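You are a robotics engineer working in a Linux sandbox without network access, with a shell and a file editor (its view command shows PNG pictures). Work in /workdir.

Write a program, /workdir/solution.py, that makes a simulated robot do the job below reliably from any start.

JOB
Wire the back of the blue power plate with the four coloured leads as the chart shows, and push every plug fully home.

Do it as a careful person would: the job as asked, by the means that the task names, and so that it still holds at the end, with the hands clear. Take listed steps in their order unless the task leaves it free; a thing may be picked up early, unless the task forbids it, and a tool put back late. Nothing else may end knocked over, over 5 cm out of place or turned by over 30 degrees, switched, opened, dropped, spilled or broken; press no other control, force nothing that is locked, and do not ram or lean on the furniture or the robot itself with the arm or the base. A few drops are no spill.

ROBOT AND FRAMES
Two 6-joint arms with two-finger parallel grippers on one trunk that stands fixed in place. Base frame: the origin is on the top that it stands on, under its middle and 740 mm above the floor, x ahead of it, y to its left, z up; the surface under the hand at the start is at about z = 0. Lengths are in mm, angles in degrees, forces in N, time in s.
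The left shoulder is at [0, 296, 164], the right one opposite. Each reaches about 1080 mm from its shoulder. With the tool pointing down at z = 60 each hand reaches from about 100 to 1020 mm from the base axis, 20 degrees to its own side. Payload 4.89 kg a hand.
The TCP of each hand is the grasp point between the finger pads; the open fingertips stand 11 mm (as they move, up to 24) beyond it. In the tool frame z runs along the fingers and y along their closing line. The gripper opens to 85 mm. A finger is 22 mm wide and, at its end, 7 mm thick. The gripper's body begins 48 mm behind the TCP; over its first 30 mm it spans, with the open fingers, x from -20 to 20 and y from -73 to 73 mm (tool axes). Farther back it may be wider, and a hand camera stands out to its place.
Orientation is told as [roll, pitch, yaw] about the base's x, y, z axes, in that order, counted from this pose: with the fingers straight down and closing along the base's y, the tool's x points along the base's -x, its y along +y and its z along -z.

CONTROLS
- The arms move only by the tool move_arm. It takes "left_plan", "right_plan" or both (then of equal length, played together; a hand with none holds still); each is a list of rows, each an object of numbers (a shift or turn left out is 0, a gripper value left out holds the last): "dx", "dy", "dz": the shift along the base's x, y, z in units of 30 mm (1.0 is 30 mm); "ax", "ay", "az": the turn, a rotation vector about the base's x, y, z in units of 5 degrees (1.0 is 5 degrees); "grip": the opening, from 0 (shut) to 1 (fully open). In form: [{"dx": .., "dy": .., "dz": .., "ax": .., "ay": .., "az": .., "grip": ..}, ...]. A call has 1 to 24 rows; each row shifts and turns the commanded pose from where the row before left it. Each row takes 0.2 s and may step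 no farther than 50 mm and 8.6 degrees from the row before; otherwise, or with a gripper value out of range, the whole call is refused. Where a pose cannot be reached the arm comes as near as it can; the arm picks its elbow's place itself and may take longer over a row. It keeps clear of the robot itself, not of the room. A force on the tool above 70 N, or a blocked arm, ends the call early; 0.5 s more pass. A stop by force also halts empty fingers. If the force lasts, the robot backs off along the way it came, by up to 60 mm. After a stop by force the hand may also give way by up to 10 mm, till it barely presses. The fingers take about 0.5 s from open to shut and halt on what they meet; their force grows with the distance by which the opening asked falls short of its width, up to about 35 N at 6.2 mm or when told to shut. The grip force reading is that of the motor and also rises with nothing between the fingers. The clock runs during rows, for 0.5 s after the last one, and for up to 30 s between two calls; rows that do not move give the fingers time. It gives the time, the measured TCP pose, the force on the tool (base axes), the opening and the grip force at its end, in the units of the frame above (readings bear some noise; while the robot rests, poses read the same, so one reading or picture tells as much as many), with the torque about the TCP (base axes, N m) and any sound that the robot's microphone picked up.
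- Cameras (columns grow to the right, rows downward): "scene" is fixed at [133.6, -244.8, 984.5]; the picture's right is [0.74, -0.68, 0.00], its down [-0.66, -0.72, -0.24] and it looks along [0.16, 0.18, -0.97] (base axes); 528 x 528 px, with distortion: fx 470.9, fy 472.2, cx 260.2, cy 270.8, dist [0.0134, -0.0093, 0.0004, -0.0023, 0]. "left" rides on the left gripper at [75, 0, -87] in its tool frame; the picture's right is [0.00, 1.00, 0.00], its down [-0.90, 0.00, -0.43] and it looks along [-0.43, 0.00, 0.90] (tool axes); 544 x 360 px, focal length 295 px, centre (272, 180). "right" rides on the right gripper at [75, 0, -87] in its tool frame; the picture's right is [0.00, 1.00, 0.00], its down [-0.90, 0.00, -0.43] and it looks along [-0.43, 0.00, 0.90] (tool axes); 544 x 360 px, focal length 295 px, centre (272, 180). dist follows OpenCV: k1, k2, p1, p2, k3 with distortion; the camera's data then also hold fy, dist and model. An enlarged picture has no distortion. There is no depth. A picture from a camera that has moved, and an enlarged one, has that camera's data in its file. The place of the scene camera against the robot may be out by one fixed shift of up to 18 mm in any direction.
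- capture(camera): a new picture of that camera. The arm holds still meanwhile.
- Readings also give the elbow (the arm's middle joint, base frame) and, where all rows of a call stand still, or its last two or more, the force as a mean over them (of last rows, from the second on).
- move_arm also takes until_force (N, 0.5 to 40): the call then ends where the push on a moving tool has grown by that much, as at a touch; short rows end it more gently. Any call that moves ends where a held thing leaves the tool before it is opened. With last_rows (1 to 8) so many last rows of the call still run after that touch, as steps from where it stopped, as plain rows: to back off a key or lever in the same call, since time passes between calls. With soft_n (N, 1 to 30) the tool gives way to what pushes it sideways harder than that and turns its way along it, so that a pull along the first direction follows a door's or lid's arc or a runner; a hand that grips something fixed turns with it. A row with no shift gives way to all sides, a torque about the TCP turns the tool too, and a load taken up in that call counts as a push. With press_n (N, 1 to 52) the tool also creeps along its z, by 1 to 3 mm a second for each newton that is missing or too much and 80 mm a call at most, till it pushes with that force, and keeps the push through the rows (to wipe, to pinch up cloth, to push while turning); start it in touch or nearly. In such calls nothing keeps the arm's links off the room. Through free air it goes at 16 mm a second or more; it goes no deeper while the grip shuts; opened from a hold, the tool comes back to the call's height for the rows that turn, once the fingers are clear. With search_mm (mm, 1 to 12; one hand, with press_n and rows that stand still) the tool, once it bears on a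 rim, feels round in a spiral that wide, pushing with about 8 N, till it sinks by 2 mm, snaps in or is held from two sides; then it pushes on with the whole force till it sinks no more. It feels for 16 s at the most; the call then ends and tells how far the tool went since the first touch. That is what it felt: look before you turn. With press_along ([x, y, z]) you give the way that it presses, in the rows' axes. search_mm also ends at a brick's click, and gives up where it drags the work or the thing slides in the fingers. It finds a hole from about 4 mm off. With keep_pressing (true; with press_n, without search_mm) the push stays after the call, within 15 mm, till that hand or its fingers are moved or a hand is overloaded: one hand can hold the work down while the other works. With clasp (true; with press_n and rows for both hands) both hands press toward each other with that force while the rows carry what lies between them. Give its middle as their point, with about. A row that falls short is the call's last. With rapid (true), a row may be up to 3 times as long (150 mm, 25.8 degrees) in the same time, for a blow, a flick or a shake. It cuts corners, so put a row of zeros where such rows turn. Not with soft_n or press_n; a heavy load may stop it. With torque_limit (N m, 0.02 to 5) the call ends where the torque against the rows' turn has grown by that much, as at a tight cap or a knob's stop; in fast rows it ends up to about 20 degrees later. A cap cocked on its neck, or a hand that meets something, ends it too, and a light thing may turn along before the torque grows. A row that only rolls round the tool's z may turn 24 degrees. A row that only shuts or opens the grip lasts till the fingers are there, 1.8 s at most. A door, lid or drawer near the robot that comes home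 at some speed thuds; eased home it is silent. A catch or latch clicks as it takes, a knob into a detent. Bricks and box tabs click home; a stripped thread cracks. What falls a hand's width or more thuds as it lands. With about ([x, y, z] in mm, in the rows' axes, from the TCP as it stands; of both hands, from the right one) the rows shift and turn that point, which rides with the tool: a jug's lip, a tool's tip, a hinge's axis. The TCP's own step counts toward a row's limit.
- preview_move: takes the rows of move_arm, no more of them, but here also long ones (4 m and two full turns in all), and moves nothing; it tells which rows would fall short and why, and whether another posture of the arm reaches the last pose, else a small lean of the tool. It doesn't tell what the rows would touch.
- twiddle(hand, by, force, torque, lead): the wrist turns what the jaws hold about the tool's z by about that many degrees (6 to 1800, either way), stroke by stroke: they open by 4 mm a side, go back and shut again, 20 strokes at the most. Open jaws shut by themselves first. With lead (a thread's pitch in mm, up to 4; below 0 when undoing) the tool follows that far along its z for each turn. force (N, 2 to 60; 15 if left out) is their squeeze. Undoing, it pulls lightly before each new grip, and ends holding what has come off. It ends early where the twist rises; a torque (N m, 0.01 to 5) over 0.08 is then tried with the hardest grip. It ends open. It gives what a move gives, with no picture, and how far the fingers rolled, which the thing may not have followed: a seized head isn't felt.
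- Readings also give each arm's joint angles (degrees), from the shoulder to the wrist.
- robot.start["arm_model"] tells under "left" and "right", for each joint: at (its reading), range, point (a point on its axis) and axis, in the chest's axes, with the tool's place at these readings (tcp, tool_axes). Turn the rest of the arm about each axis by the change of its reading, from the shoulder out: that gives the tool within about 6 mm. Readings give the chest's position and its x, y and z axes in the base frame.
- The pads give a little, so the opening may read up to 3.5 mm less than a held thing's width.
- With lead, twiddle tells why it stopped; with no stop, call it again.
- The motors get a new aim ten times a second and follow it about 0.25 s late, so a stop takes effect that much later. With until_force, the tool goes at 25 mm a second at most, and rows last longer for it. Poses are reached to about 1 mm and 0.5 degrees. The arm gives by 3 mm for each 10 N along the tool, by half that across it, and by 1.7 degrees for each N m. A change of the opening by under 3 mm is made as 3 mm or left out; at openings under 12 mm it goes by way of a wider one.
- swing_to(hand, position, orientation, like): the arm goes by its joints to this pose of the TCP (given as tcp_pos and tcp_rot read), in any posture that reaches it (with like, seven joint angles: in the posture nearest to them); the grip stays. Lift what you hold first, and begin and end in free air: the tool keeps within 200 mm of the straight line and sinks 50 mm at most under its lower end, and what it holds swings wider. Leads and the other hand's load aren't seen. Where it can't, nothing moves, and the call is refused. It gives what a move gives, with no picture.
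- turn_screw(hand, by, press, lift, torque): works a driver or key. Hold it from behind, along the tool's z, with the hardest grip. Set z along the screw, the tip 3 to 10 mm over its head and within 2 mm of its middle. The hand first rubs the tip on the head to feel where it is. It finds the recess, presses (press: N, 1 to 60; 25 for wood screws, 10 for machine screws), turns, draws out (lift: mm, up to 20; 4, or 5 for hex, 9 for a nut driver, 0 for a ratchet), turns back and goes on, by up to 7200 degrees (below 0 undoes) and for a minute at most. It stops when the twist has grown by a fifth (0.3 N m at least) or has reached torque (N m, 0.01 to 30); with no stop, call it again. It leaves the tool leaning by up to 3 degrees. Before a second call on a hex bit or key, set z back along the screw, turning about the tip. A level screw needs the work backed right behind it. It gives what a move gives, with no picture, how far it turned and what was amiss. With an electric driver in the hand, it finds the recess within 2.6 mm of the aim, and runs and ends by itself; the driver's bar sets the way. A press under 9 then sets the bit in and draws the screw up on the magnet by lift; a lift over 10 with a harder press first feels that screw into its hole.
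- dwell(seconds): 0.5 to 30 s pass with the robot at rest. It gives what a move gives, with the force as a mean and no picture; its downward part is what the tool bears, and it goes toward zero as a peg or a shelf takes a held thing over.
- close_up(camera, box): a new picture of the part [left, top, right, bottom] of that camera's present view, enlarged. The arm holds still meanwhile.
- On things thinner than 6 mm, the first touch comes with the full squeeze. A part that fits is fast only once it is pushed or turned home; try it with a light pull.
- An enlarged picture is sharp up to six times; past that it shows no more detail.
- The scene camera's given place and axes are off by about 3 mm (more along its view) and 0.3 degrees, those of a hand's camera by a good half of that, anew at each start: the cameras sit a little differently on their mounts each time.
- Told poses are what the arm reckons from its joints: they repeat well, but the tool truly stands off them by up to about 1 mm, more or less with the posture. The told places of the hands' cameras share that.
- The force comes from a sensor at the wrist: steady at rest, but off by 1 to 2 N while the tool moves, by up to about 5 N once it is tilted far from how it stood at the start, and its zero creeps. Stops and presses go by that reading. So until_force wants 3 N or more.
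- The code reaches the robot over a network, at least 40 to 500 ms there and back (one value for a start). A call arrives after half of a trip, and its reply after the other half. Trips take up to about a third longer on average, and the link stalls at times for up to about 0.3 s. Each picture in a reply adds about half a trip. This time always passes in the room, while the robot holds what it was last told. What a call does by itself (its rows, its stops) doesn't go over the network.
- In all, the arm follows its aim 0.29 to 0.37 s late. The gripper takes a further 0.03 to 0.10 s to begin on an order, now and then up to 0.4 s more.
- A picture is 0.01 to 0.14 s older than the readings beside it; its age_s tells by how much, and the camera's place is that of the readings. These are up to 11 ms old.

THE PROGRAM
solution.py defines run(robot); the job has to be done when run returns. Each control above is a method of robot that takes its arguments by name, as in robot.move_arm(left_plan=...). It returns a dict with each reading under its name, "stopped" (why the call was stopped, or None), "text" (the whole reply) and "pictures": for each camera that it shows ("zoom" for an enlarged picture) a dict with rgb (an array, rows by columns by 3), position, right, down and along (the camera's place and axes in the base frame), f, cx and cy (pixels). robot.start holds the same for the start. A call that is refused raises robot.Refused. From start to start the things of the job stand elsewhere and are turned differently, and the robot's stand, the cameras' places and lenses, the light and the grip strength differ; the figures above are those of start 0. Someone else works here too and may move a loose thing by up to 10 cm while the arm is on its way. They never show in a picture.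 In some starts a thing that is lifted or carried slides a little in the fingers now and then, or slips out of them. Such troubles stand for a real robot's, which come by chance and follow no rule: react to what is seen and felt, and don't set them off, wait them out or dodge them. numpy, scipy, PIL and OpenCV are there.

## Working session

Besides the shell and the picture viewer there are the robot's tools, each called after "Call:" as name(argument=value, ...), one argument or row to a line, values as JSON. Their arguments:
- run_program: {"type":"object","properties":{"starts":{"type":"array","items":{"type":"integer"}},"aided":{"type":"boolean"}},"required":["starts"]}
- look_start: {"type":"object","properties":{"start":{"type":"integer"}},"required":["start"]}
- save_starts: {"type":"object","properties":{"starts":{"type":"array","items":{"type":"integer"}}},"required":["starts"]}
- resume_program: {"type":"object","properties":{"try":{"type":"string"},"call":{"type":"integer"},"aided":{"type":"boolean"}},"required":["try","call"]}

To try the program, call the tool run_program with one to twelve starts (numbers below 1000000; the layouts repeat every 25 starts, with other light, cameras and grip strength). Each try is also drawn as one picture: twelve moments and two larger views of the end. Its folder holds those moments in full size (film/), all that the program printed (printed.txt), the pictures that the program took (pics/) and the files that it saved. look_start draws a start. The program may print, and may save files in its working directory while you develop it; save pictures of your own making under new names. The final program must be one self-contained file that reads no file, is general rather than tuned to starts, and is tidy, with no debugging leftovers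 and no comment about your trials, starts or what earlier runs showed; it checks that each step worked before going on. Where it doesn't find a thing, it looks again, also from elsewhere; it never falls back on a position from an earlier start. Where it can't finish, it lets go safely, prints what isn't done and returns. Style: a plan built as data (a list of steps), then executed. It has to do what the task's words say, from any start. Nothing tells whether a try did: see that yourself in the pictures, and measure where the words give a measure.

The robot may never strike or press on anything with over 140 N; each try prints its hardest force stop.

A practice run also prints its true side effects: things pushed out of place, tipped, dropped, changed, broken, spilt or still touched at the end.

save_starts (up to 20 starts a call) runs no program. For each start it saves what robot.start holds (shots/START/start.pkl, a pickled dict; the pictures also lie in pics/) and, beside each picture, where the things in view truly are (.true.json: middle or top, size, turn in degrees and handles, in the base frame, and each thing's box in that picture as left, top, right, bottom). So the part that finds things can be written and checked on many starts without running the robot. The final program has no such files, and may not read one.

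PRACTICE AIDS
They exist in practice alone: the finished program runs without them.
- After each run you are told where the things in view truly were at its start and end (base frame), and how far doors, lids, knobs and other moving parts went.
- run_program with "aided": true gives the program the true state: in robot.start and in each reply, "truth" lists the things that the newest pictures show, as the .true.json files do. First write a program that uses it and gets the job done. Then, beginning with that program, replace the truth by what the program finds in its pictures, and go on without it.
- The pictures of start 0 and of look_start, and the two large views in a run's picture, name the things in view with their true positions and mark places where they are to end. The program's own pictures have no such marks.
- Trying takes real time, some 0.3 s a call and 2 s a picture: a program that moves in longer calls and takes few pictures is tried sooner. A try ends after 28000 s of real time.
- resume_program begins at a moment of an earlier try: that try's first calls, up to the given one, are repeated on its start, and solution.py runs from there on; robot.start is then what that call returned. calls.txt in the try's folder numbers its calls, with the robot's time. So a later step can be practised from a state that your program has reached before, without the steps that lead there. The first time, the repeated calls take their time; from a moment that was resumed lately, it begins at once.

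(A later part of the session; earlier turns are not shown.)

```bash
cd /workdir/dev; cat m5_hand.py m80_rig.py
```

```text
# ---------------------------------------------------------------- hands

OPEN = 85.0
FIELD_CORNER, FIELD_SIZE = (-105, -125, -175), (260, 251, 240)      # a box that holds the whole hand, in its tool frame


class Setback(Exception):
    """A step did not work out."""


def finger_reach(opening):
    """How far the fingertips stand beyond the TCP."""
    return 24.0 - 57.0 + np.sqrt(57.0 ** 2 - (opening / 2 - 5.6) ** 2)


def finger_boxes(opening):
    """Boxes around the finger on the tool's +y side, from the pad back to the palm."""
    tip, gap = finger_reach(opening), opening / 2
    return np.array([[(-11, gap, tip - 38), (11, gap + 7.3, tip)],
                     [(-8, gap + 6, tip - 40), (8, gap + 13.5, tip - 6)],
                     [(-14, gap - 2, tip - 50), (14, gap + 26, tip - 37)],
                     [(-15, gap - 2, tip - 64), (15, gap + 38, tip - 47)],
                     [(-19, min(gap, 12), -90), (19, 62, -39 if opening < 45 else -46)],
                     [(-19, min(gap, 12), -90), (19, 74, -52)]])


@functools.cache
def hand_boxes(opening):
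    """Boxes around the whole hand in the tool frame, with room to spare that grows away from the fingertips."""
    finger = finger_boxes(opening) + np.multiply.outer((0.8, 1.2, 3, 3, 4, 4), [[-1], [1]])
    behind = [[(-64, -23, -135), (-30, 23, -73)], [(-40, -40, -130), (40, 40, -75)],
              [(35, -29, -132), (80, 29, -79)], [(80, -29, -125), (114, 29, -68)]]
    return np.vstack([finger, np.sort(finger * [1, -1, 1], axis=1), behind])


@functools.cache
def hand_skin(opening):
    return np.vstack([box_skin(low, high, 8 if high[2] > -30 else 12) for low, high in hand_boxes(opening)])


@functools.cache
def hand_field(opening):
    """The gap to the hand, up to 40 mm, at each mm of a box in its tool frame."""
    field = np.full(FIELD_SIZE, 40, np.int8)
    for box in hand_boxes(opening):
        x, y, z = (np.clip(np.maximum(low - np.arange(size), np.arange(size) - high), -40, 40).round().astype(np.int8)
                   for low, high, size in zip(*(box - FIELD_CORNER), FIELD_SIZE))
        np.minimum(field, np.maximum.outer(np.maximum.outer(x, y), z), out=field)
    return field


def gap_to_hand(tcp, opening, points):
    """How close these points come to a hand at this pose."""
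    cells = np.rint(apply(inverse(tcp), points) - FIELD_CORNER).astype(int)
    return float(hand_field(round(opening)).take(np.ravel_multi_index(cells.T, FIELD_SIZE, mode="clip")).min())


def depths_in_hand(tcp, opening, points):
    """How deep each point lies in or between the fingers at this pose, and how far back from their tips."""
    x, y, z = apply(inverse(tcp), points).T
    back = finger_reach(opening) - z
    return np.min([back, np.interp(back, (37, 47, 95, 100), (11, 19, 20, 42)) - np.abs(x),
                   opening / 2 + np.interp(back, (0, 6, 36, 38, 75), (7, 13, 14, 27, 63)) - np.abs(y)], axis=0), back


def cord_price(tcp, opening, cords):
    """A price for the cord points that lie against or between the fingers at this pose."""
    depth, back = depths_in_hand(tcp, opening, cords)
    return float(ramp(depth, -2.5, 3) @ np.interp(back, (10, 35), (0.4, 0.7)))


class Hand:
    """One arm with its gripper and camera. All hands share one dict of the latest readings."""

    def __init__(self, robot, name, readings):
        self.robot, self.name, self.readings = robot, name, readings
        self.arm = Arm(readings["arm_model"][name], np.array(readings["chest position"]))
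        self.offset = np.eye(4)         # takes the poses that this arm tells into the frame that both share
        self.trim = np.eye(4)           # how the camera truly sits on its mount
        self.cast = np.zeros(2)
        self.partner = None
        self.pops = 0                   # how often a plug was heard to come out while this hand moved
        self.aim = self.tcp
        self.lens = readings["pictures"][name]
        self.mount = inverse(self.tcp) @ camera_of(self.lens)

    @property
    def tcp(self):
        axes = Rotation.from_euler("xyz", self.readings[self.name + "_tcp_rot"], degrees=True).as_matrix()
        return self.offset @ pose(self.readings[self.name + "_tcp_pos"], axes @ TOOL_DOWN)

    @property
    def joints(self):
        return np.delete(self.readings[self.name + "_joint angles"], 2)

    @property
    def opening(self):
        return self.readings[self.name + "_opening"]

    @property
    def holding(self):
        return self.opening > 0.5

    def rows(self, poses):
        return [dict(zip(("dx", "dy", "dz", "ax", "ay", "az"),
                         map(float, np.concatenate([(end[:3, 3] - start[:3, 3]) / 30, turn_between(start, end) / 5]))))
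                for start, end in zip([self.aim] + poses, poses)]

    def send(self, rows, **options):
        try:
            reply = self.robot.move_arm(**{self.name + "_plan": rows}, **options)
        except self.robot.Refused as refusal:
            raise Setback(f"a move was refused: {refusal}") from refusal
        self.readings.update(reply)
        self.pops += "pop" in reply["text"]
        if "thud" in reply["text"]:
            print(f"Something was heard to fall while the {self.name} hand moved.")
        trace_move(self, rows, options, reply)  #D
        return reply

    def follow(self, path, pace=1.0, opening=None, **options):
        """Move through the poses of a path. Returns whether the hand got to its end."""
        steps = subdivide([self.aim] + path, 47 * pace, 8.2 * pace) + [path[-1]]
        if pace > 1:
            options["rapid"] = True
        for first in range(0, len(steps), 24):
            poses = steps[first:first + 24]
            rows = self.rows(poses)
            if opening is not None:
                rows[0]["grip"] = opening / OPEN
            stopped = self.send(rows, **options)["stopped"]
            if stopped or distance(self.tcp[:3, 3], poses[-1][:3, 3]) > 6 * max(pace, 1):
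                self.aim = self.tcp
                return False
            self.aim = poses[-1]
        return True

    def creep(self, target, force):
        """Move gently and exactly to a pose close by, unless the push on the tool grows by this force."""
        for _ in range(2):
            if not self.follow([target @ inverse(self.tcp) @ self.aim], 0.2, until_force=force):
                return False
            if distance(apply(self.tcp, 30 * UP), apply(target, 30 * UP)) < 0.6:
                break
        return True

    def press(self, force, **options):
        """Push straight down. Returns the robot's account of what it felt."""
        reply = self.send([{"dz": 0}] * 5, press_n=force, press_along=[0, 0, -1], **options)
        self.aim = self.tcp
        return reply["text"]

    def can_reach(self, path):
        """Ask the robot itself whether the arm can go along a path."""
        picks = np.unique(np.linspace(len(path) - 1, 0, 24).round().astype(int))
        try:
            reply = self.robot.preview_move(**{self.name + "_plan": self.rows([path[k] for k in picks])})
        except self.robot.Refused:
            return False
        if "every row is in reach" not in reply["text"]: note("PREVIEW", reply["text"])  #D
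        return "every row is in reach" in reply["text"]

    def grip(self, opening):
        self.send([{"grip": opening / OPEN}])
        return self.opening

    def picture(self, point=None, width=None):
        """A view from the hand's camera, enlarged to so many mm around a point if one is given."""
        if point is None:
            shot = self.robot.capture(camera=self.name)["pictures"][self.name]
        else:
            whole = View(self.lens["rgb"], self.tcp @ self.mount @ self.trim, self.lens["f"], (self.lens["cx"], self.lens["cy"]))
            size = np.array(whole.hidden.shape[::-1], float)
            half = size / 2 * np.clip(width * whole.scale(point) / size[1], 1 / 6, 1)
            middle = np.clip(whole.project(point), half, size - half)
            box = [float(edge) for edge in (*(middle - half), *(middle + half))]
            shot = self.robot.close_up(camera=self.name, box=box)["pictures"]["zoom"]
        camera = self.offset @ camera_of(shot) @ self.trim
        view = View(shot["rgb"], camera, shot["f"], (shot["cx"] - 0.5, shot["cy"] - 0.5), self.cast)
        for (low, high), side in itertools.product(finger_boxes(self.opening), (-1, 1)):
            view.paint(view.hidden, apply(self.tcp, box_corners(low - 0.7, high + 0.7) * [1, side, 1]))
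        trace_view(self, view, shot)  #D
        return view


# ---------------------------------------------------------------- keeping clear

TALL, LOW = 275.0, 85.0         # heights allowed for standing sheets and for other things on the bench
CRUISE = 150.0                  # the least height at which a hand goes from place to place
SIDE_LIMIT = 670.0              # the arms stay to the right of this y
REST_JOINTS = {"left": (-22, 8, 70, 78, 90, -22), "right": (-80, 8, 70, 78, 90, -50)}
TRUNK = np.array([(0, 0, 20, 52), (0, 0, 60, 52), (35, 0, 100, 38), (-60, 0, 100, 45)]
                 + [(14 - 0.21 * z, 0, z, 30) for z in range(120, 1000, 40)], float)


def arm_spheres(arm, joints):
    """Spheres (x, y, z, radius) around an arm: its shoulder, its long links, its wrist and its hand."""
    tcp, (base, shoulder, elbow, forearm, wrist, knuckle, centre) = arm.links(joints)
    inward, link = unit(shoulder - base), unit(centre - knuckle)

    def tube(start, end, radius, count):
        return np.column_stack([start + np.outer(np.arange(count) / (count - 1), end - start), np.full(count, radius)])

    hand = np.array([(0, 0, 5, 25), (0, 35, -55, 38), (0, -35, -55, 38), (-10, 0, -105, 48), (79, 0, -100, 30)], float)
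    hand[:, :3] = apply(tcp, hand[:, :3])
    return (np.vstack([tube(base - 130 * UP, base + 10 * UP, 68, 4), tube(base + 50 * inward, shoulder + 10 * inward, 64, 3)]),
            np.vstack([tube(shoulder, elbow, 52, 10)[2:], tube(elbow + 10 * inward, forearm, 62, 4), tube(forearm, wrist, 42, 10)[:-2]]),
            np.vstack([tube(forearm, wrist, 42, 10)[-2:], tube(wrist - 15 * inward, knuckle, 43, 5),
                       tube(knuckle - 15 * link, centre, 43, 4), tube(centre - 15 * tcp[:3, 2], centre + 100 * tcp[:3, 2], 43, 4)]),
            hand)


Stance = namedtuple("Stance", "tcp opening shoulder links wrist palm")


def stance(hand, tcp, opening):
    return Stance(tcp, opening, *arm_spheres(hand.arm, hand.arm.joints(tcp)))


def sphere_gap(these, those):
    return (cdist(these[:, :3], those[:, :3]) - these[:, 3:] - those[:, 3]).min()


class Room:
    """The heights of the things on the bench, and the ways around them for the hand at work."""

    CELL, CORNER = 2.0, np.array([-400.0, -1300.0])

    def __init__(self, hands):
        self.cells = lattice(self.CORNER[0] + self.CELL * np.arange(750), self.CORNER[1] + self.CELL * np.arange(1100), [0])[:, :, 0]
        self.ground = np.where(self.cells[..., 0] > 380, TALL, LOW)
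        self.bench = self.ground
        self.rests, self.stances = {}, {}
        for hand in hands:
            self.set_rest(hand, REST_JOINTS[hand.name][0])

    def set_rest(self, hand, swing):
        """Have a hand rest with its arm swung this far round."""
        self.rests[hand] = hand.arm.links((swing, *REST_JOINTS[hand.name][1:]))[0]
        self.stances[hand] = stance(hand, self.rests[hand], OPEN)

    @contextlib.contextmanager
    def standing(self, hand, tcp, opening):
        """Reckon with a hand at this pose, not at rest, while its partner moves."""
        before, self.stances[hand] = self.stances[hand], stance(hand, tcp, opening)
        try:
            yield
        finally:
            self.stances[hand] = before

    def height(self, points, heights=None):
        index = np.rint((np.asarray(points)[..., :2] - self.CORNER) / self.CELL).astype(int)
        index = np.clip(index, 0, np.array(self.ground.shape) - 1)
        return (self.ground if heights is None else heights)[index[..., 0], index[..., 1]]

    def add_box(self, frame, low, high):
        corners = apply(frame, box_corners(low, high))
        outline = cv2.convexHull(np.rint(8 * (corners[:, 1::-1] - self.CORNER[::-1]) / self.CELL).astype(np.int32))
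        inside = cv2.fillConvexPoly(np.zeros(self.ground.shape, np.uint8), outline, 1, shift=3) > 0
        self.ground[inside] = np.maximum(self.ground[inside], corners[:, 2].max())

    def set_bench(self, heights, boxes):
        """Set what stays where it is: a map of heights, and boxes on top of it."""
        self.bench = heights
        self.set_things(boxes)
        self.bench = self.ground

    def without_patch(self, point):
        """The map of what stays, less the small patch of it, if any, that covers this point."""
        patches = cv2.connectedComponents((self.bench > 0).astype(np.uint8))[1]
        patch = patches == self.height(point, patches)
        return np.where(patch, 0, self.bench) if patch.sum() * self.CELL ** 2 < 7000 else self.bench

    def set_things(self, boxes):
        """Replace the loose things on the bench by these boxes."""
        self.ground = self.bench.copy()
        for box in boxes:
            self.add_box(*box)

    def margins(self, hand, joints, tcp, opening, berth):
        """By how much (mm or degrees) a posture keeps each of its limits. berth is the gap due to the other hand."""
        skin, limits, other = apply(tcp, hand_skin(round(opening))), hand.arm.limits, self.stances[hand.partner]
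        yield min((joints - limits[:, 0]).min() - 6, (limits[:, 1] - joints).min() - 6,
                  joints[2] - 22, 155 - joints[2], 68 - abs(joints[4] - 90))
        yield max(-9.0, (skin[:, 2] - self.height(skin)).min())
        shoulder, links, wrist, palm = arm_spheres(hand.arm, joints)
        moving, whole = np.vstack([links, wrist]), np.vstack([links, wrist, palm])
        shell = (moving[:, None, :3] + (moving[:, None, 3:] + 20) * BALL).reshape(-1, 3)
        yield (shell[:, 2] - self.height(shell)).min()
        yield SIDE_LIMIT - max(shell[:, 1].max(), palm[:, 1].max() + 40)
        yield min(sphere_gap(palm, np.vstack([shoulder, links])), sphere_gap(wrist, np.vstack([shoulder, links[:8]]))) - 10
        yield min(sphere_gap(palm, other.wrist), sphere_gap(wrist, np.vstack([other.wrist, other.palm]))) - 40
        yield gap_to_hand(other.tcp, other.opening, skin) - berth if sphere_gap(palm, other.palm) < 80 else 0
        yield min(sphere_gap(whole, TRUNK) - 25, sphere_gap(whole, np.vstack([other.shoulder, other.links])) - 60,
                  sphere_gap(links, np.vstack([other.wrist, other.palm])) - 60)

    def strain(self, hand, tcp, opening, berth=25):
        """A price for a pose that grows as the arm nears its limits; infinite if it cannot stand there clear of everything."""
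        joints = hand.arm.joints(tcp)
        for margin in [-1] if joints is None else self.margins(hand, joints, tcp, opening, berth):
            if margin < 0:
                return np.inf
        return 2 * (ramp(joints[2], 138, 155) + ramp(joints[2], 45, 22) + ramp(abs(joints[4] - 90), 48, 68)
                    + ramp(abs(joints[5]), 145, 170) + ramp(abs(joints[3] - 90), 70, 130) + ramp(margin, 70, 0))

    def passable(self, hand, path, opening, berth=25, grace=0):
        """Whether a path keeps its margins to within some grace. If it begins too close to something, it must come no closer."""
        last = hand.arm.joints(path[0])
        if last is None:
            return False
        least = [0 if margin >= 0 else margin - 0.5 for margin in self.margins(hand, last, path[0], opening, berth)]
        for step in subdivide(path, 22, 7):
            joints = hand.arm.joints(step)
            if joints is None or np.abs(joints - last).max() > 40:
                return False
            for k, margin in enumerate(self.margins(hand, joints, step, opening, berth)):
                if margin < least[k] - grace:
                    return False
                least[k] = min(0, max(least[k], margin - 0.5))
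            last = joints
        return True

    def body(self, hand, joints):
        """Spheres around the trunk and the arms, as far as they can block the view of a hand's camera."""
        other = self.stances[hand.partner]
        return np.vstack([TRUNK, other.shoulder, other.links, other.wrist, *arm_spheres(hand.arm, joints)[:3]])

    def in_sight(self, hand, joints, eye, point):
        spheres = self.body(hand, joints)
        line = point + np.outer(np.linspace(0.15, 1, 30), eye - point)
        return bool(np.all(gap_to_segment(spheres[:, :3], eye, point) > spheres[:, 3] + 18) and np.all(line[:, 2] > self.height(line)))

    def exits(self, hand, tcp, opening):
        """Clear ways from a pose up to where the hand is over all cords."""
        for back, part, level in itertools.product((0, 70), (0, 1, 0.5), (CRUISE, 260, 380, 125)):
            out = tcp @ pose(-back * UP)
            high = raised(out, level)
            way = [tcp, out, raised(out, min(110, out[2, 3] + 50)), blend(high, upright(high), part)]
            if self.passable(hand, way, opening):
                yield way

    def swing(self, hand, start, end, opening):
        """The poses on a clear way over all cords with the joints turning evenly; empty if there is none."""
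        path = joint_path(hand.arm, start, end)
        return path if path and min(tcp[2, 3] for tcp in path) > 120 and self.passable(hand, [start] + path, opening) else []

    def routes(self, hand, start, end, opening):
        """Clear paths between two poses: first direct ones, then ways that are grown from both ends till two meet."""
        exits = [self.exits(hand, tcp, opening) for tcp in (start, end)]
        trees, dice = ([], []), np.random.default_rng(0)
        for side in (0, 1) * 200:
            way = next(exits[side], None)
            if way is None and trees[side]:
                way = trees[side][dice.integers(len(trees[side]))]
                tcp = hand.arm.links(hand.arm.joints(way[-1]) + dice.normal(0, (18, 10, 10, 20, 20, 30)))[0]
                leg = self.swing(hand, way[-1], shifted(tcp, 90 * UP), opening)
                way = way + leg if leg else None
            if way is not None:
                trees[side].append(way)
                for other in sorted(trees[1 - side], key=lambda other: distance(*map(hand.arm.joints, (way[-1], other[-1]))))[:2]:
                    leg = self.swing(hand, way[-1], other[-1], opening)
                    if leg:
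                        yield without_repeats((way + leg + other[::-1])[::-1 if side else 1])
                        break


def joint_path(arm, start, end):
    """Poses from one pose to another with the joints turning evenly; empty if one is out of reach."""
    first, last = arm.joints(start), arm.joints(end)
    if first is None or last is None:
        return []
    count = 1 + int(np.abs(last - first).max() / 14)
    return [arm.links(first + (last - first) * (k + 1) / count)[0] for k in range(count)]


def without_repeats(path):
    return [end for start, end in zip(path, path[1:]) if not np.allclose(start, end, atol=1e-3)] or path[-1:]


# ---------------------------------------------------------------- travelling and looking

class Rig:
    """The robot as a whole: one hand travels and looks while the other rests or holds still."""

    def __init__(self, robot):
        readings = dict(robot.start)
        self.robot, self.hands = robot, [Hand(robot, name, readings) for name in HANDS]
        self.hands[0].partner, self.hands[1].partner = self.hands[::-1]
        self.room = Room(self.hands)
        self.trails = {hand: [] for hand in self.hands}     # for each hand, known ways back toward its rest, the next one last

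    def clear_start(self):
        for hand in self.hands:
            high = raised(hand.aim, 420)
            hand.follow([high, high] + joint_path(hand.arm, high, self.room.rests[hand]), 1.5)

    def resting(self, hand):
        return distance(hand.aim, self.room.rests[hand]) < 8

    def drive(self, hand, target, opening, tries=3):
        path = next(filter(hand.can_reach, itertools.islice(self.room.routes(hand, hand.aim, target, opening), tries)), None)
        if path is None: note("NO ROUTE", hand.name, hand.aim[:3, 3], target[:3, 3])  #D
        if path is None:
            return False
        self.trails[hand].append(path[::-1] + [hand.aim])
        return hand.follow(with_pauses(hand.aim, path), 2.0, opening)

    def retrace(self, hand):
        """Take a hand along its known way back, if that is still clear."""
        path = self.trails[hand].pop() if self.trails[hand] else []
        if path and distance(path[0], hand.aim) < 8 and self.room.passable(hand, path, OPEN, grace=3) and hand.can_reach(path[1:]):
            note("RETRACE", hand.name)  #D
            hand.follow(with_pauses(hand.aim, path[1:]), 2.0, OPEN)

    def make_room(self, hand):
        """Send a hand's partner to rest, unless it is meant to stand where it is. Returns whether that worked."""
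        place = self.room.stances[hand.partner].tcp
        with self.room.standing(hand, hand.aim, hand.opening):
            for _ in range(3):
                if distance(hand.partner.aim, place) < 8 or self.drive(hand.partner, place, OPEN, 30):
                    return True
                self.retrace(hand.partner)
        return False

    def travel(self, hand, target, opening=OPEN):
        """Bring an empty hand to a pose. Returns whether it got there."""
        return self.make_room(hand) and self.drive(hand, target, opening)

    def viewpoints(self, hands, point, span, cost):
        """Clear poses that aim a camera at a point, the handiest first. cost(ray, yaw) rates each outlook."""
        def surcharge(hand, tcp):
            price = self.room.strain(hand, tcp, OPEN) / 3
            return price if price < np.inf and self.room.in_sight(hand, hand.arm.joints(tcp), (tcp @ hand.mount)[:3, 3], point) else np.inf

        options = []
        rays = [turn(tilt * heading(a)) @ -UP for tilt, step in ((0, 360), (14, 60), (28, 30), (42, 30), (55, 20))
                for a in range(0, 360, step)]
        for ray, yaw in itertools.product(rays, range(-180, 180, 30)):
            price = cost(ray, yaw)
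            for hand, stretch in itertools.product(hands if price < 12 else (), (1, 1.35, 1.8)):
                tcp = pose(point - span * stretch * ray, axes_from(ray, heading(yaw + 90))) @ inverse(hand.mount)
                joints = hand.arm.joints(tcp)
                if joints is not None and tcp[2, 3] > 125:
                    options.append((price + 4 * (stretch - 1) + distance(joints, hand.joints) / 200 + 1.5 * self.resting(hand), hand, tcp))
        return by_price(options, surcharge)

    def look(self, hands, point, span, cost, width=None):
        """A picture of a point from about this far away, by whichever of these hands is best placed; or None."""
        for _, hand, tcp in itertools.islice(self.viewpoints(hands, point, span, cost), 8):
            if self.travel(hand, tcp):
                return self.picture(hand, None if width is None else point, width)
        return None

    def picture(self, hand, point=None, width=None):
        """A view from where a hand stands, with the robot's own parts marked as hiding what is behind them."""
        view = hand.picture(point, width)
        for *middle, radius in self.room.body(hand, hand.joints):
            view.hide(middle + 1.25 * radius * BALL)
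        for low, high in hand_boxes(round(hand.partner.opening)):
            view.hide(apply(hand.partner.tcp, box_corners(low, high)))
        return view

    def look_around(self, hands, point, span, width, views=(), blocked=lambda ray: 0):
        """Bring these pictures of a point up to three, from above and from different sides."""
        views, blocked = list(views), functools.cache(blocked)

        def cost(ray, _):
            rays = [unit(point - view.camera[:3, 3]) for view in views]
            price = abs(angle_between(ray, -UP) - (28 if rays else 0)) / 10 + blocked(tuple(ray))
            price += sum(max(0, 26 - angle_between(ray, other)) / 2 for other in rays)
            return price + (25 * max(0, 0.18 - abs(np.linalg.det([ray, *rays]))) if len(rays) == 2 else 0)

        for _ in range(3 - len(views)):
            views += filter(None, [self.look(hands, point, span, cost, width)])
        return views


def with_pauses(start, path):
    """The path with a halt at each sharp corner, so that the arm does not cut it."""
    result = []
    for before, here, after in zip([start] + path, path, path[1:] + path[-1:]):
        inward, outward = here[:3, 3] - before[:3, 3], after[:3, 3] - here[:3, 3]
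        sharp = here is not after and np.linalg.norm(inward) > 5 and angle_between(inward, outward) > 40
        result += [here] * (1 + sharp)
    return result
```

```bash
cd /workdir/dev; cat m6_plate.py; cat dev_trace.py; cat build.py; cat lg.py; cat load.py; cat rp.py
```

```text
# ---------------------------------------------------------------- the plate
# The plate's frame lies on the bench under its middle, with x running from the inlet to the socket.

SOCKET_TOP = 50.0
TERMINALS = {name: np.array([x, y, SOCKET_TOP]) for name, (x, y) in {
    "inlet L": (-88, 32), "inlet E": (-88, 0), "inlet N": (-88, -32), "switch IN": (-12, 18), "switch OUT": (-12, -18),
    "socket E": (72, 18), "socket L": (56, -16), "socket N": (88, -16)}.items()}
HOLES = np.array(list(TERMINALS.values()))
PLATE_BOXES = [((-135, -62, 0), (135, 62, 8)), ((-135, -40, 0), (135, 40, 26)), ((-120, -52, 0), (120, 52, 30)),
               ((-135, -22, 0), (135, 22, 33)), ((-110, -45, 0), (-74, 45, 50)), ((-29, -38, 0), (5, 38, 50)),
               ((39, -37, 0), (105, 37, 50))]


def brass_match(view, frame, radius, step, sharp):
    """How well each place around a frame's origin matches a terminal's brass collar, and the places' x and y."""
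    axis, near = (step * np.arange(-round(r / step), round(r / step) + 1) for r in (radius + 8, 8))
    x, y = np.abs(np.meshgrid(near, near))
    collar = ramp(np.maximum(x, y), 6.5, 5.5) * ramp(np.hypot(x, y), 2.3, 3.3) if sharp else ramp(np.hypot(x, y), 8, 5)
    gold = np.clip(chroma_of(view.rgb)[..., 1], -0.2, 0.9)
    match = cv2.matchTemplate(view.flatten(gold, frame, axis, axis, 0), collar.astype(np.float32), cv2.TM_CCOEFF_NORMED)
    return match, axis[len(near) // 2:-(len(near) // 2)]


def blue_middle(view):
    """The middle of the largest deep blue patch on the bench, or None."""
    xs, ys = np.arange(50, 750, 4.0), np.arange(-1000, 700, 4.0)
    blue = view.flatten(view.mask("blue"), np.eye(4), xs, ys, 30)
    share = cv2.GaussianBlur(blue, (0, 0), 18)
    i, j = np.unravel_index(share.argmax(), share.shape)
    return np.array([xs[i], ys[j], SOCKET_TOP]) if share[i, j] > 0.02 else None


def find_plate(view, middle):
    """The plate's frame from the pattern of its terminals around a point on their level, or None."""
    match, axis = brass_match(view, pose(middle), 270, 1.0, False)
    peaks = np.argwhere((match > 0.65) & (match == ndimage.maximum_filter(match, 15)))
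    peaks = middle[:2] + axis[peaks[np.argsort(-match[tuple(peaks.T)])[:24]]]
    best, plate = 4.5, None
    for (a, b), (c, d) in itertools.product(itertools.permutations(peaks[:12], 2), itertools.combinations(HOLES[:, :2], 2)):
        if distance(c, d) > 60 and abs(distance(a, b) - distance(c, d)) < 4:
            axes = turn(UP * (bearing(b - a) - bearing(d - c)))
            frame = pose([*((a + b) / 2 - axes[:2, :2] @ (c + d) / 2), 0], axes)
            hits = ramp(cdist(apply(frame, HOLES)[:, :2], peaks).min(axis=1), 6, 1).sum()
            if hits > best:
                best, plate = hits, frame
    return plate


def terminal_pixel(view, plate, hole, radius=7):
    """Where a bare terminal shows in a view, or None if it is covered or out of sight."""
    frame = plate @ pose(hole)
    if not view.shows(apply(frame, box_corners((-8, -8, 0), (8, 8, 0)))).all():
        return None
    match, axis = brass_match(view, frame, radius, 0.25, True)
    if match.max() < 0.8:
        return None
    i, j = ndimage.center_of_mass(np.maximum(0, match - match.max() + 0.04))
    return view.project(apply(frame, [axis[0] + 0.25 * i, axis[0] + 0.25 * j, 0]))


def calibrate(views, plate):
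    """The plate's frame and how the camera truly sits on its mount, from the terminals seen from several sides."""
    seen = [(k, hole, terminal_pixel(view, plate, hole, 15)) for k, view in enumerate(views) for hole in HOLES]
    seen = [sighting for sighting in seen if sighting[2] is not None]
    if len(seen) < 8:
        raise Setback("too few terminals show")
    spread = np.concatenate([[2.5] * 3, [0.25] * 3, [30, 30, 0.7, 0.1, 0.1, 10], [0.35] * (3 * len(views))])

    def unpack(x):
        return pose(x[:3], turn(x[3:6])), plate @ pose(x[6:9], turn(x[9:12])), x[12:].reshape(-1, 3)

    def errors(x):
        trim, frame, slides = unpack(x)
        back = [view.camera @ inverse(trim) @ inverse(view.camera) @ frame for view in views]
        misses = np.array([views[k].project(apply(back[k], hole) + slides[k]) - pixel for k, hole, pixel in seen]) / 0.25
        return np.concatenate([(misses / (1 + misses ** 2 / 9) ** 0.25).ravel(), x / spread])

    result = least_squares(errors, np.zeros(len(spread)), x_scale=spread)
    note("calibration", len(seen), result.x, "rms", 0.25 * np.std(result.fun[:2 * len(seen)]))  #D
    return unpack(result.x)[:2]

import pickle as _pickle, time as _time
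np.set_printoptions(precision=2, suppress=True, linewidth=220)
_state = {"n": 0, "calls": 0, "clock": 0.0, "t0": _time.time(), "views": []}
def note(*a):
    with open("log.txt", "a") as f:
        print("%6.1f c%d w%d" % (_state["clock"], _state["calls"], _time.time() - _state["t0"]), *[round(float(x), 2) if isinstance(x, (float, np.floating)) else x for x in a], file=f)
def trace_move(hand, rows, options, reply):
    _state["calls"] += 1; _state["clock"] = reply["clock"]; h = hand.name
    extra = [l for l in reply["text"].split("\n") if not l.startswith(("left_", "right_", "chest", "clock", "stops so far")) and "joints allow" not in l]
    note("   mv", h[0], len(rows), {k: v for k, v in options.items() if k != "rapid"} or "", reply[h + "_tcp_pos"], reply[h + "_tcp_rot"], "F", reply[h + "_ft_force"], reply[h + "_ft_torque"], "o", reply[h + "_opening"], *extra)
def trace_view(hand, view, shot):
    _state["calls"] += 1; view.id = _state["n"]; _state["n"] += 1
    note("   view", view.id, hand.name, view.camera[:3, 3], view.camera[:3, 2], round(view.focal))
    _state["views"].append((view, hand.name, hand.tcp, hand.opening, hand.trim.copy(), _state.get("truth")))
    flush_views(1)
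def trace_plug(title, plug, views, plate, ref=None, tcp=None):
    _state.setdefault("plugs", []).append((title, [v.id for v in views], plug and plug.colour, None if plug is None else plug.frame, plug and plug.shown)); dump("plugs", _state["plugs"])
    if plug is None: return note(title, [v.id for v in views], None)
    f = inverse(plate) @ plug.frame
    more = [] if ref is None else ["d", (plug.position - ref[:3, 3]) @ (np.eye(3) if tcp is None else tcp[:3, :3]), turn_between(ref, plug.frame) @ (np.eye(3) if tcp is None else tcp[:3, :3])]
    note(title, [v.id for v in views], plug.colour, plug.score, np.array(list(plug.shown.values())), *(more or ["at", f[:3, 3].round(1), "pin", f[:3, 0], "boot", f[:3, 1]]))
def trace_under(views, seat, plug, found):
    _state.setdefault("unders", []).append(([v.id for v in views], seat, plug)); dump("unders", _state["unders"])
    note("under", [v.id for v in views], found[1], found[0], found[2])
def trace_choice(choice, plate):
    plug, k, m = choice
    if plug is None: return note("choice", k.hand.name, "p%.1f" % k.price, apply(inverse(plate), k.tcp[:3, 3]).round()[:2], "TUG0 t%d o%d" % (angle_between(k.tcp[:3, 2], -UP), k.opening), "LAY")
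    if isinstance(m, Delivery): return note("choice", k.hand.name, "p%.1f" % k.price, apply(inverse(plate), plug.position).round()[:2], "DIRECT! t%d o%d s%d" % (angle_between(k.tcp[:3, 2], -UP), k.opening, slant_of(m.grip)))
    h = inverse(k.tcp) @ plug.frame
    note("choice", k.hand.name, "p%.1f" % k.price, apply(inverse(plate), plug.position).round()[:2], "%s%d t%d o%d" % ("PIN" if held_by_pin(h) else "cord", h[0, 3], angle_between(k.tcp[:3, 2], -UP), k.opening),
         *(["m%.1f" % m.price, apply(inverse(plate), m.frame[:3, 3]).round()[:2], "s%d" % round(bearing(m.grip.tool[:, 2]))] if m else ["LAY"]))
def _snapshot(job):
    d = {k: v for k, v in job.__dict__.items() if k not in ("rig", "room", "hands", "attempts", "calibrated")}
    return dict(job=d, hands=[(h.offset, h.trim, h.cast, h.aim, h.mount, {k: v for k, v in h.lens.items()} if _state.get("full") else None) for h in job.hands], 
                bench=cv2.imencode(".png", (job.room.bench * 10).astype(np.uint16))[1], model=job.hands[0].readings["arm_model"], readings={k: v for k, v in job.hands[0].readings.items() if k.startswith(("left_", "right_", "chest"))})
def trace_step(step):
    job = _state["job"]
    if step.title.startswith("push") and job.confirmed.get(step.arguments[1]) == sum(h.pops for h in job.hands): return
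    if step.title.startswith("connect") and len(job.free_terminals(step.arguments[0])) + step.arguments[1] <= 2: return
    _state["last"] = _state["calls"]
    note("STEP", step.title); d = _snapshot(job); d["title"] = step.title; dump("state%d" % _state["calls"], d)
def restore(job, d):
    job.__dict__.update(d["job"]); job.confirmed = dict.fromkeys(job.confirmed, 0); job.room.set_rest(job.hands[1], np.clip(bearing(job.plate[:3, 3] - job.hands[1].arm.base) - 130, -150, -80)); job.room.bench = job.room.ground = cv2.imdecode(d["bench"], -1) / 10.0
    for h, v in zip(job.hands, d["hands"]):
        h.offset, h.trim, h.cast, h.aim, h.mount = v[:5]
def skip_step(job, step):
    d = _state.get("resume")
    if d is None: return False
    if d["title"] != step.title: return True
    restore(job, _state.pop("resume")); return False
def flush_views(keep=0):
    while len(_state["views"]) > keep:
        view, name, tcp, opening, trim, truth = _state["views"].pop(0)
        _pickle.dump(dict(png=cv2.imencode(".png", view.rgb)[1], hidden=cv2.imencode(".png", view.hidden)[1], camera=view.camera, focal=view.focal, centre=view.centre, cast=view.cast, hand=name, tcp=tcp, opening=opening, trim=trim, truth=truth), open("v%03d.pkl" % view.id, "wb"))
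def dump(name, data):
    _pickle.dump(data, open(name + ".pkl", "wb"))
class _Spy:
    def __init__(self, robot):
        self._r = robot; self.start = dict(robot.start)
        if "resume" in _state:
            lens = dict(rgb=np.zeros((360, 544, 3), np.uint8), f=295, cx=272, cy=180, position=[0, 0, 0], right=[1, 0, 0], down=[0, 1, 0], along=[0, 0, 1])
            self.start = {**_state["resume"]["readings"], **robot.start, "arm_model": _state["resume"]["model"], "pictures": {"left": lens, "right": lens}}
    def __getattr__(self, k):
        a = getattr(self._r, k)
        if k in ("capture", "close_up"):
            def f(**kw):
                o = a(**kw); _state["truth"] = o.get("truth"); return o
            return f
        if k == "preview_move": _state["calls"] += 1
        return a
_run = run
def run(robot):
    try:
        _run(_Spy(robot))
    finally:
        flush_views(); note("cpu", _time.process_time())
import glob,sys,re
src=''.join(open(f).read() for f in sorted(glob.glob('/workdir/dev/m[0-9]*_*.py')))
args=sys.argv[1:]
if 'final' in args:
    src=''.join(l for l in src.splitlines(True) if not l.rstrip().endswith('#D'))
    src=re.sub(r'\n{4,}','\n\n\n',src)
else:
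    for a in args:
        if a.endswith('.py'): src+=open(a).read()
    src+=open('/workdir/dev/dev_trace.py').read()
    for a in args:
        if ':' in a:
            import base64; r,c=a.split(':')
            src+='import base64 as _b\n_state["resume"]=_pickle.loads(_b.b64decode(%r)); _state["calls"]=%s\n'%(base64.b64encode(open('/workdir/runs/%s/state%s.pkl'%(r,c),'rb').read()),c)
compile(src,'solution.py','exec')
open('/workdir/solution.py','w').write(src); print(len(src.splitlines()),'lines')
import sys,re,glob
# brief log: lg.py RUN [from [to]]; RUN may be a glob; -q hides steps without trouble
quiet='-q' in sys.argv; args=[a for a in sys.argv[1:] if a!='-q']
a=int(args[1]) if len(args)>1 else 0; b=int(args[2]) if len(args)>2 else 1e9
num=lambda s:[float(x) for x in re.findall(r'-?\d+\.?\d*',s)]
for d in sorted(glob.glob('/workdir/runs/'+args[0])):
  out=[]
  for l in open(d+'/log.txt'):
    m=re.match(r' *[\d.]+ c(\d+) w\d+ (.*)',l)
    if not m: continue
    c,t=int(m[1]),re.sub(r'  +',' ',m[2]).replace('[ ','[')
    if not a<=c<=b: continue
    if t.startswith('STEP'):
        if c>30: out.append('\nc%d %s:'%(c,re.sub(r'connect plug (\d) of the (\w+) lead',r'\2\1',t[5:]).upper()) if not t[5:].startswith('push') else '')
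    elif t.startswith('examine'):
        if 'None' in t: out.append('ex%d:none'%num(t)[0]); continue
        n=num(t.split(']',1)[1]); out.append('ex%d:%.2f(%d,%d,%d)%s'%(num(t)[0],n[0],*n[5:8],'~' if max(abs(n[10]),abs(n[13]))>.3 else ''))
    elif t.startswith('choice'): out.append('{'+t[7:].replace('left','L').replace('right','R').replace('. ',' ').replace('.]',']').replace(' o22','')+'}')
    elif t.startswith(('before grip','in hand','by pin','held')):
        k=num(t)[0]; n=[k]+num(t.split(']',1)[1]); big=n[1]<(.42 if t[0]=='i' else .55) or max(map(abs,n[6:9]))>2 or max(map(abs,n[9:12]))>8
        if big or t[0]=='h': out.append('%s%d:%.2f%s'%({'be':'bg','in':'ih','by':'bp','he':'held'}[t[:2]],n[0],n[1],str([round(x) for x in n[6:12]]).replace(' ','') if big else ''))
    elif t.startswith('inserted'): n=num(t); out.append('ins(%.0f,%.0f,%.0f)%s'%(*n[:3],'S' if 'True' in t else '?' if 'None' in t else ''))
    elif t.startswith('pressed'): out.append('pr%.1f'%float(t.split()[-1])+('(+%.1f)'%(num(t)[0]-num(t)[1]) if len(num(t))>1 and num(t)[0]-num(t)[1]>.8 else ''))
    elif t.startswith('under'): n=num(t); out+=['U%d/%d:%s%.2f'%(n[0],len(n)-4,t.split('] ')[1][0],n[-4])]*(n[-4]>.2 or len(n)<7)
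    elif t.startswith('pinched'): n=num(t); out.append('o%.1f'%n[3]+('(dz%.0f)'%n[2] if abs(n[2])>1.2 else ''))
    elif t.startswith('received'): n=num(t); out.append('s%d'%n[0]+('o%.1f'%n[1] if abs(n[1]-11.8)>.6 else ''))
    elif t.startswith('park'): out.append('P(%d,%d)'%tuple(num(t)[:2]))
    elif t.startswith('twist'): out+=['TW%d'%num(t)[0]]*(abs(num(t)[0])>90)
    elif t.startswith('seated'): n=num(t.split(']',1)[1]); out.append('!seen%d:%.2f,z%.1f'%(num(t)[0],n[0],n[7]))
    elif t.startswith('deliver'): out.append(t[8:].replace(' ',''))
    elif t.startswith(' mv'):
        if ('stopped' in t and 'it sank' not in t and ("'until_force': 5" not in t)) or 'leant' in t or 'thud' in t or 'out of reach' in t:
            out.append('<c%d %s %s>'%(c,''.join(re.findall(r"until_force': \d+|search|press_n",t)[:1])[-7:],re.sub(r'\(\w+ hand\)|; the commanded.*|stopped in row|the force on the tool | by as much as was asked','',t.split(' o ')[1])[:110]))
    elif t.startswith(('PREVIEW','NO ROUTE')):
        s='PV' if t[0]=='P' else 'NR'+t[9]
        if s not in out[-2:]: out.append(s)
    elif not t.startswith((' view','spots','calibration','hand ','cpu')):
        s='!c%d %s'%(c,t[:130].replace('SETBACK ',''))
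        if 'handier' in s: continue
        if not (out and out[-1][:22]==s[:22]): out.append(s)
  lines=' '.join(out).split('\n')
  print(d.split('/')[-1],'\n'.join(l for l in lines if not quiet or '!' in l or '<' in l or '?' in l))
import glob,pickle,time,sys,json
for _f in sorted(glob.glob('/workdir/dev/m[0-9]*_*.py')): exec(compile(open(_f).read(),_f,'exec'))
from tools import sheet,pic
np.set_printoptions(precision=2,suppress=True,linewidth=200)
def note(*a): print(*[round(float(x), 2) if isinstance(x, (float, np.floating)) else x for x in a])
def trace_move(*a): pass
def trace_view(*a): pass
def trace_plug(*a): pass
def dump(*a): pass
def trace_under(*a): pass
def rundir(r): return glob.glob('/workdir/runs/'+r)[0]
def getview(r,k):
    d=pickle.load(open(rundir(r)+'/v%03d.pkl'%k,'rb'))
    v=View(cv2.imdecode(d['png'],1),d['camera'],d['focal'],d['centre'],d['cast'],cv2.imdecode(d['hidden'],0)); v.d=d; v.id=k
    return v
def shown(v):
    im=v.rgb.copy(); im[v.hidden>0]=im[v.hidden>0]*0.7+np.array([0,0,70]); return im
def tcp_of(st,h): return pose(st[h+'_tcp_pos'],Rotation.from_euler('xyz',st[h+'_tcp_rot'],degrees=True).as_matrix()@TOOL_DOWN)
def oldview(f,cast=None):
    p,o=pic(f); st=o['st']; h=min(HANDS,key=lambda h:distance(st[h+'_tcp_pos'],p['position']))
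    if cast is None: cast=np.median(chroma_of(p['rgb'][:220]).reshape(-1,2),0)-WOOD_CHROMA
    v=View(p['rgb'],camera_of(p),p['f'],(p['cx']-.5,p['cy']-.5),cast)
    for (low, high), side in itertools.product(finger_boxes(st[h+'_opening']), (-1, 1)):
        v.paint(v.hidden, apply(tcp_of(st,h), box_corners(low - 0.7, high + 0.7) * [1, side, 1]))
    v.hand=h; v.o=o
    return v
def draw(view,plug,near=None,size=200,r=24):
    P=Patch(view,plug.colour if plug else 'red',plug.position if plug else near); im=P.view.rgb.copy()
    im[P.view.hidden>0]=im[P.view.hidden>0]*0.7+np.array([0,0,70])
    if plug:
        pts,n,names,off,cl=P.edges(plug.frame,0.4)
        for q,c in zip(P.view.project(pts),cl): cv2.circle(im,tuple(np.round(q).astype(int)),1,(0,255,255) if c>0.5 else (255,0,255),-1)
    k=int((36-r)*5); im=im[k:len(im)-k,k:len(im)-k]
    return cv2.resize(im,(size,size),interpolation=cv2.INTER_AREA)
_t=open('/workdir/dev/dev_trace.py').read()
for _n,_e in (('def trace_choice','def _snapshot'),('def restore','def skip_step')): exec(_t[_t.index(_n):_t.index(_e)])
def getjob(r,c):
    d=pickle.load(open(rundir(r)+'/state%s.pkl'%c,'rb'))
    class R: start={**pickle.load(open('/workdir/shots/0/start.pkl','rb')),**d['readings'],'arm_model':d['model']}
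    J=Job(R); restore(J,d); return J
import re
def job_at(r,c):
    """job with the hands where they stood after call c"""
    ks=[int(re.findall(r'state(\d+)',f)[0]) for f in glob.glob(rundir(r)+'/state*.pkl')]; J=getjob(r,max(k for k in ks if k<=c))
    for l in open(rundir(r)+'/log.txt'):
        m=re.match(r' *[\d.]+ c(\d+) w\d+ +mv (\w) \d+ (?:\{.*?\})? (\[.*?\]) (\[.*?\]) F.* o ([\d.]+)',l)
        if m and int(m[1])<=c:
            h=J.hands[m[2]=='r']; h.readings[h.name+'_tcp_pos']=eval(m[3]); h.readings[h.name+'_tcp_rot']=eval(m[4]); h.readings[h.name+'_opening']=float(m[5]); h.aim=h.tcp
            j=h.arm.joints(h.aim)
            if j is not None: h.readings[h.name+'_joint angles']=np.insert(j,2,0)
    J.mind_plugs(); return J
"""replay(r,c): job whose looks return the stored views of the step starting at call c"""
import load
from load import *
from d1 import mapimg
def replay(r,c):
    J=getjob(r,c); ks=[]; on=False
    for l in open(rundir(r)+'/log.txt'):
        m=re.match(r' *[\d.]+ c(\d+) w\d+ +(.*)',l)
        if not m: continue
        if m[2].startswith('STEP'):
            if on and int(m[1])>c: break
            on=int(m[1])==c
        if on and m[2].startswith('view'): ks.append(int(m[2].split()[1]))
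    it=iter(ks)
    def look(hands,point,span,cost,width=None):
        k=next(it,None)
        if k is None: print('no more views'); return None
        v=getview(r,k); q=v.project(point)
        if not (0<q[0]<v.rgb.shape[1] and 0<q[1]<v.rgb.shape[0]): print('view',k,'off',q)
        return v
    J.rig.look=look
    return J
```

```bash
cd /workdir; ls runs | tail -15; d=$(ls -d runs/*start299); awk '{c=substr($2,2)+0; if (c>=845 && c<=900) print}' $d/log.txt | cut -c1-260
```

```text
035_start285
035_start286
036_start17
037_start287
037_start288
037_start291
037_start292
037_start294
037_start296
037_start298
037_start299
037_start310
037_start317
037_start335
037_start342
1688.9 c846 w2315    mv l 7  [471.9, -45.5, 162.2] [-11.1, -28.6, -158.0] F [-0.4, 0.1, -0.8] [-0.03, -0.05, 0.06] o 85.2
1688.9 c847 w2316    view 194 left [576.11 -21.93 200.62] [-0.81 -0.14 -0.57] 1551
1695.5 c849 w2334    mv l 22  [613.4, 500.6, 425.4] [0.1, 0.1, -0.1] F [-0.3, -0.3, -0.6] [0.03, -0.08, 0.06] o 85.2
1695.5 c849 w2334 under [192, 193, 194] red 0.0 [0.09 0.05 8.  ]
1705.2 c850 w2363    mv r 5 {'press_n': 20, 'press_along': [0, 0, -1], 'search_mm': 5} [367.1, -58.1, 84.7] [-0.5, -0.1, 33.7] F [-0.2, 0.6, 0.7] [-0.07, -0.04, 0.01] o 12.0 the right tool went since the first touch: [-0.1, 0.2, -3.0] stopped in row 5 (right h
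1707.2 c851 w2369    mv r 5 {'press_n': 28, 'press_along': [0, 0, -1]} [367.2, -58.0, 82.3] [-0.6, 0.1, 33.7] F [-4.6, -3.6, 24.2] [-0.19, 0.3, 0.01] o 12.0
1707.2 c851 w2369 inserted [-0.2   0.15  2.52] False True
1709.6 c852 w2376    mv r 1  [367.2, -58.0, 82.2] [-0.6, 0.2, 33.7] F [0.0, 0.2, 0.3] [-0.04, 0.0, 0.02] o 18.8
1712.0 c853 w2382    mv r 7  [366.0, -57.6, 171.8] [-0.4, 0.0, 33.7] F [0.8, -2.6, -4.0] [0.14, -0.02, 0.01] o 19.2
1714.5 c855 w2389    mv r 5  [367.7, -57.5, 123.2] [-0.1, -0.1, 0.0] F [0.0, 0.2, -0.1] [-0.03, -0.01, 0.01] o 1.6
1717.0 c856 w2397    mv r 5 {'until_force': 5} [368.5, -57.6, 94.6] [-0.1, -0.2, 0.0] F [1.1, 0.8, 1.4] [-0.03, -0.07, 0.02] o 1.6 stopped in row 5 (right hand): the force on the tool changed by as much as was asked; the commanded pose now lies on the row's li
1719.1 c857 w2404    mv r 5 {'press_n': 46, 'press_along': [0, 0, -1]} [369.0, -57.3, 91.9] [-0.1, -0.4, 0.1] F [-5.9, -6.9, 43.3] [-0.17, 0.14, 0.02] o 1.6 heard: snap
1720.8 c858 w2409    mv r 3  [367.6, -58.0, 134.3] [-0.2, -0.4, 0.1] F [-0.2, 0.7, -1.0] [-0.11, -0.03, -0.02] o 1.6
1720.8 c858 w2409 pressed inlet E 2.69 -0.01
1720.8 c858 w2409 STEP push home the plug of inlet E
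1723.3 c860 w2415    mv r 5  [367.4, -58.2, 122.2] [-0.1, 0.2, 0.1] F [-0.1, 0.3, -0.3] [-0.05, -0.02, 0.01] o 1.6
1725.8 c861 w2422    mv r 5 {'until_force': 5} [368.1, -57.7, 92.6] [-0.1, 0.1, 0.1] F [0.0, 0.5, 1.6] [-0.05, -0.08, 0.01] o 1.6 stopped in row 5 (right hand): the force on the tool changed by as much as was asked; the commanded pose now lies on the row's lin
1727.9 c862 w2429    mv r 5 {'press_n': 46, 'press_along': [0, 0, -1]} [368.1, -57.4, 92.1] [-0.1, 0.1, 0.1] F [-10.4, -6.4, 44.7] [-0.28, 0.17, 0.0] o 1.6
1729.6 c863 w2434    mv r 3  [367.5, -58.3, 135.1] [-0.1, 0.2, 0.1] F [-0.7, 0.8, -0.6] [-0.11, -0.09, -0.01] o 1.6
1729.6 c863 w2434 pressed inlet E 0.69 0.19
1729.6 c863 w2434 STEP push home the plug of socket E
1732.5 c865 w2446    mv r 7  [395.4, -207.3, 120.6] [2.4, 0.1, 0.4] F [-1.6, 36.5, 0.3] [0.81, 0.04, 0.16] o 2.0
1734.2 c866 w2452    mv r 5 {'until_force': 5} [393.8, -200.7, 109.8] [4.0, 0.4, 0.9] F [-1.7, 36.2, -3.7] [0.83, 0.18, 0.16] o 2.0 stopped in row 3 (right hand): the force on the tool changed by as much as was asked; the commanded pose now lies on the row's l
1736.3 c867 w2460    mv r 5 {'press_n': 46, 'press_along': [0, 0, -1]} [394.8, -201.7, 83.7] [3.9, 0.2, 0.9] F [-2.0, 30.6, 0.8] [0.75, 0.08, 0.15] o 1.6
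1738.1 c868 w2466    mv r 3  [393.5, -203.1, 138.8] [3.5, 0.5, 0.8] F [-2.1, 27.5, -4.5] [0.53, 0.15, 0.11] o 1.6
1738.1 c868 w2466 pressed socket E 17.98 -8.12
1738.1 c868 w2466 SETBACK the plug is not in its terminal
1738.1 c868 w2466 STEP push home the plug of socket E
1741.2 c870 w2475    mv r 7  [511.8, -375.1, 310.7] [-1.4, 24.9, -0.4] F [0.0, 0.5, -1.5] [-0.08, 0.1, 0.0] o 85.2
1741.2 c871 w2475    view 195 right [ 481.56 -372.6   421.58] [ 0.01 -0.02 -1.  ] 295
1744.1 c873 w2477    mv r 3  [341.7, -386.8, 310.9] [-1.4, 24.9, -0.4] F [0.9, -0.3, -1.3] [0.04, 0.19, -0.04] o 85.2
1744.1 c874 w2478    view 196 right [ 311.66 -384.2   421.88] [ 0.01 -0.02 -1.  ] 295
1747.2 c876 w2480    mv r 4  [325.5, -157.4, 311.1] [-1.7, 24.9, -0.3] F [-0.2, -0.4, -0.7] [0.05, 0.0, -0.04] o 85.2
1747.2 c877 w2481    view 197 right [ 294.97 -154.9   421.69] [ 0.01 -0.03 -1.  ] 295
1750.4 c879 w2483    mv r 5  [310.1, 72.3, 311.2] [-1.7, 24.9, -0.3] F [0.1, 0.3, -0.1] [-0.04, 0.0, 0.01] o 85.2
1750.4 c880 w2483    view 198 right [279.67  74.7  421.79] [ 0.01 -0.03 -1.  ] 295
1753.3 c882 w2485    mv r 3  [480.1, 83.3, 311.5] [-1.6, 24.9, -0.3] F [0.0, 0.4, -0.3] [-0.07, 0.02, 0.02] o 85.2
1753.3 c883 w2486    view 199 right [448.97  85.6  422.09] [ 0.01 -0.03 -1.  ] 295
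1756.5 c885 w2488    mv r 5  [496.0, -145.7, 311.2] [-1.5, 24.9, -0.3] F [0.0, 0.9, -1.2] [-0.11, 0.1, 0.04] o 85.2
1756.5 c886 w2489    view 200 right [ 465.27 -143.1   421.79] [ 0.01 -0.03 -1.  ] 295
1756.5 c886 w2489 spots yellow [(73, -11, 53, 0.86), (9, -8, 61, 0.8), (66, -57, 19, 0.43), (87, -51, 34, 0.29)]
1756.5 c886 w2490 spots black [(150, -32, 24, 0.69), (131, 59, 25, 0.5), (13, 46, 48, 0.5), (-99, 75, 2, 0.43), (9, 70, 1, 0.4), (-111, 58, 50, 0.35)]
1756.5 c886 w2490 spots red [(12, 31, 61, 0.76), (-61, 51, 64, 0.74)]
1756.5 c886 w2490 spots green [(94, 23, 62, 0.83), (-64, 19, 65, 0.75)]
1760.3 c888 w2492    mv r 3  [405.8, -151.8, 261.0] [-1.6, 24.9, -0.3] F [0.0, 0.3, -0.5] [-0.03, 0.04, 0.01] o 85.2
1760.3 c889 w2493    view 201 right [ 375.37 -149.1   371.59] [ 0.01 -0.02 -1.  ] 463
1763.6 c891 w2495    mv r 5  [483.4, -214.3, 222.7] [-1.7, 52.9, -30.6] F [0.9, -0.9, -2.6] [0.19, 0.36, -0.04] o 85.2
1763.6 c892 w2495    view 202 right [ 506.26 -225.02  334.5 ] [-0.41  0.21 -0.89] 466
1766.5 c894 w2498    mv r 3  [485.3, -117.0, 229.0] [-31.5, 36.9, -42.7] F [0.1, 0.6, -1.7] [-0.07, 0.17, 0.06] o 85.2
1766.5 c895 w2499    view 203 right [506.07 -73.94 333.83] [-0.41 -0.26 -0.87] 462
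1770.0 c897 w2502    mv r 4  [431.0, -258.5, 192.8] [-1.6, 25.2, -30.4] F [0.2, -0.6, -1.1] [0.11, 0.1, -0.02] o 85.2
1770.0 c898 w2503    view 204 right [ 406.59 -241.87  303.58] [-0.01 -0.03 -1.  ] 544
1773.2 c900 w2505    mv r 5  [470.8, -297.5, 165.4] [-21.0, 48.9, -69.3] F [0.9, -0.8, -2.7] [0.24, 0.34, 0.01] o 85.2
```

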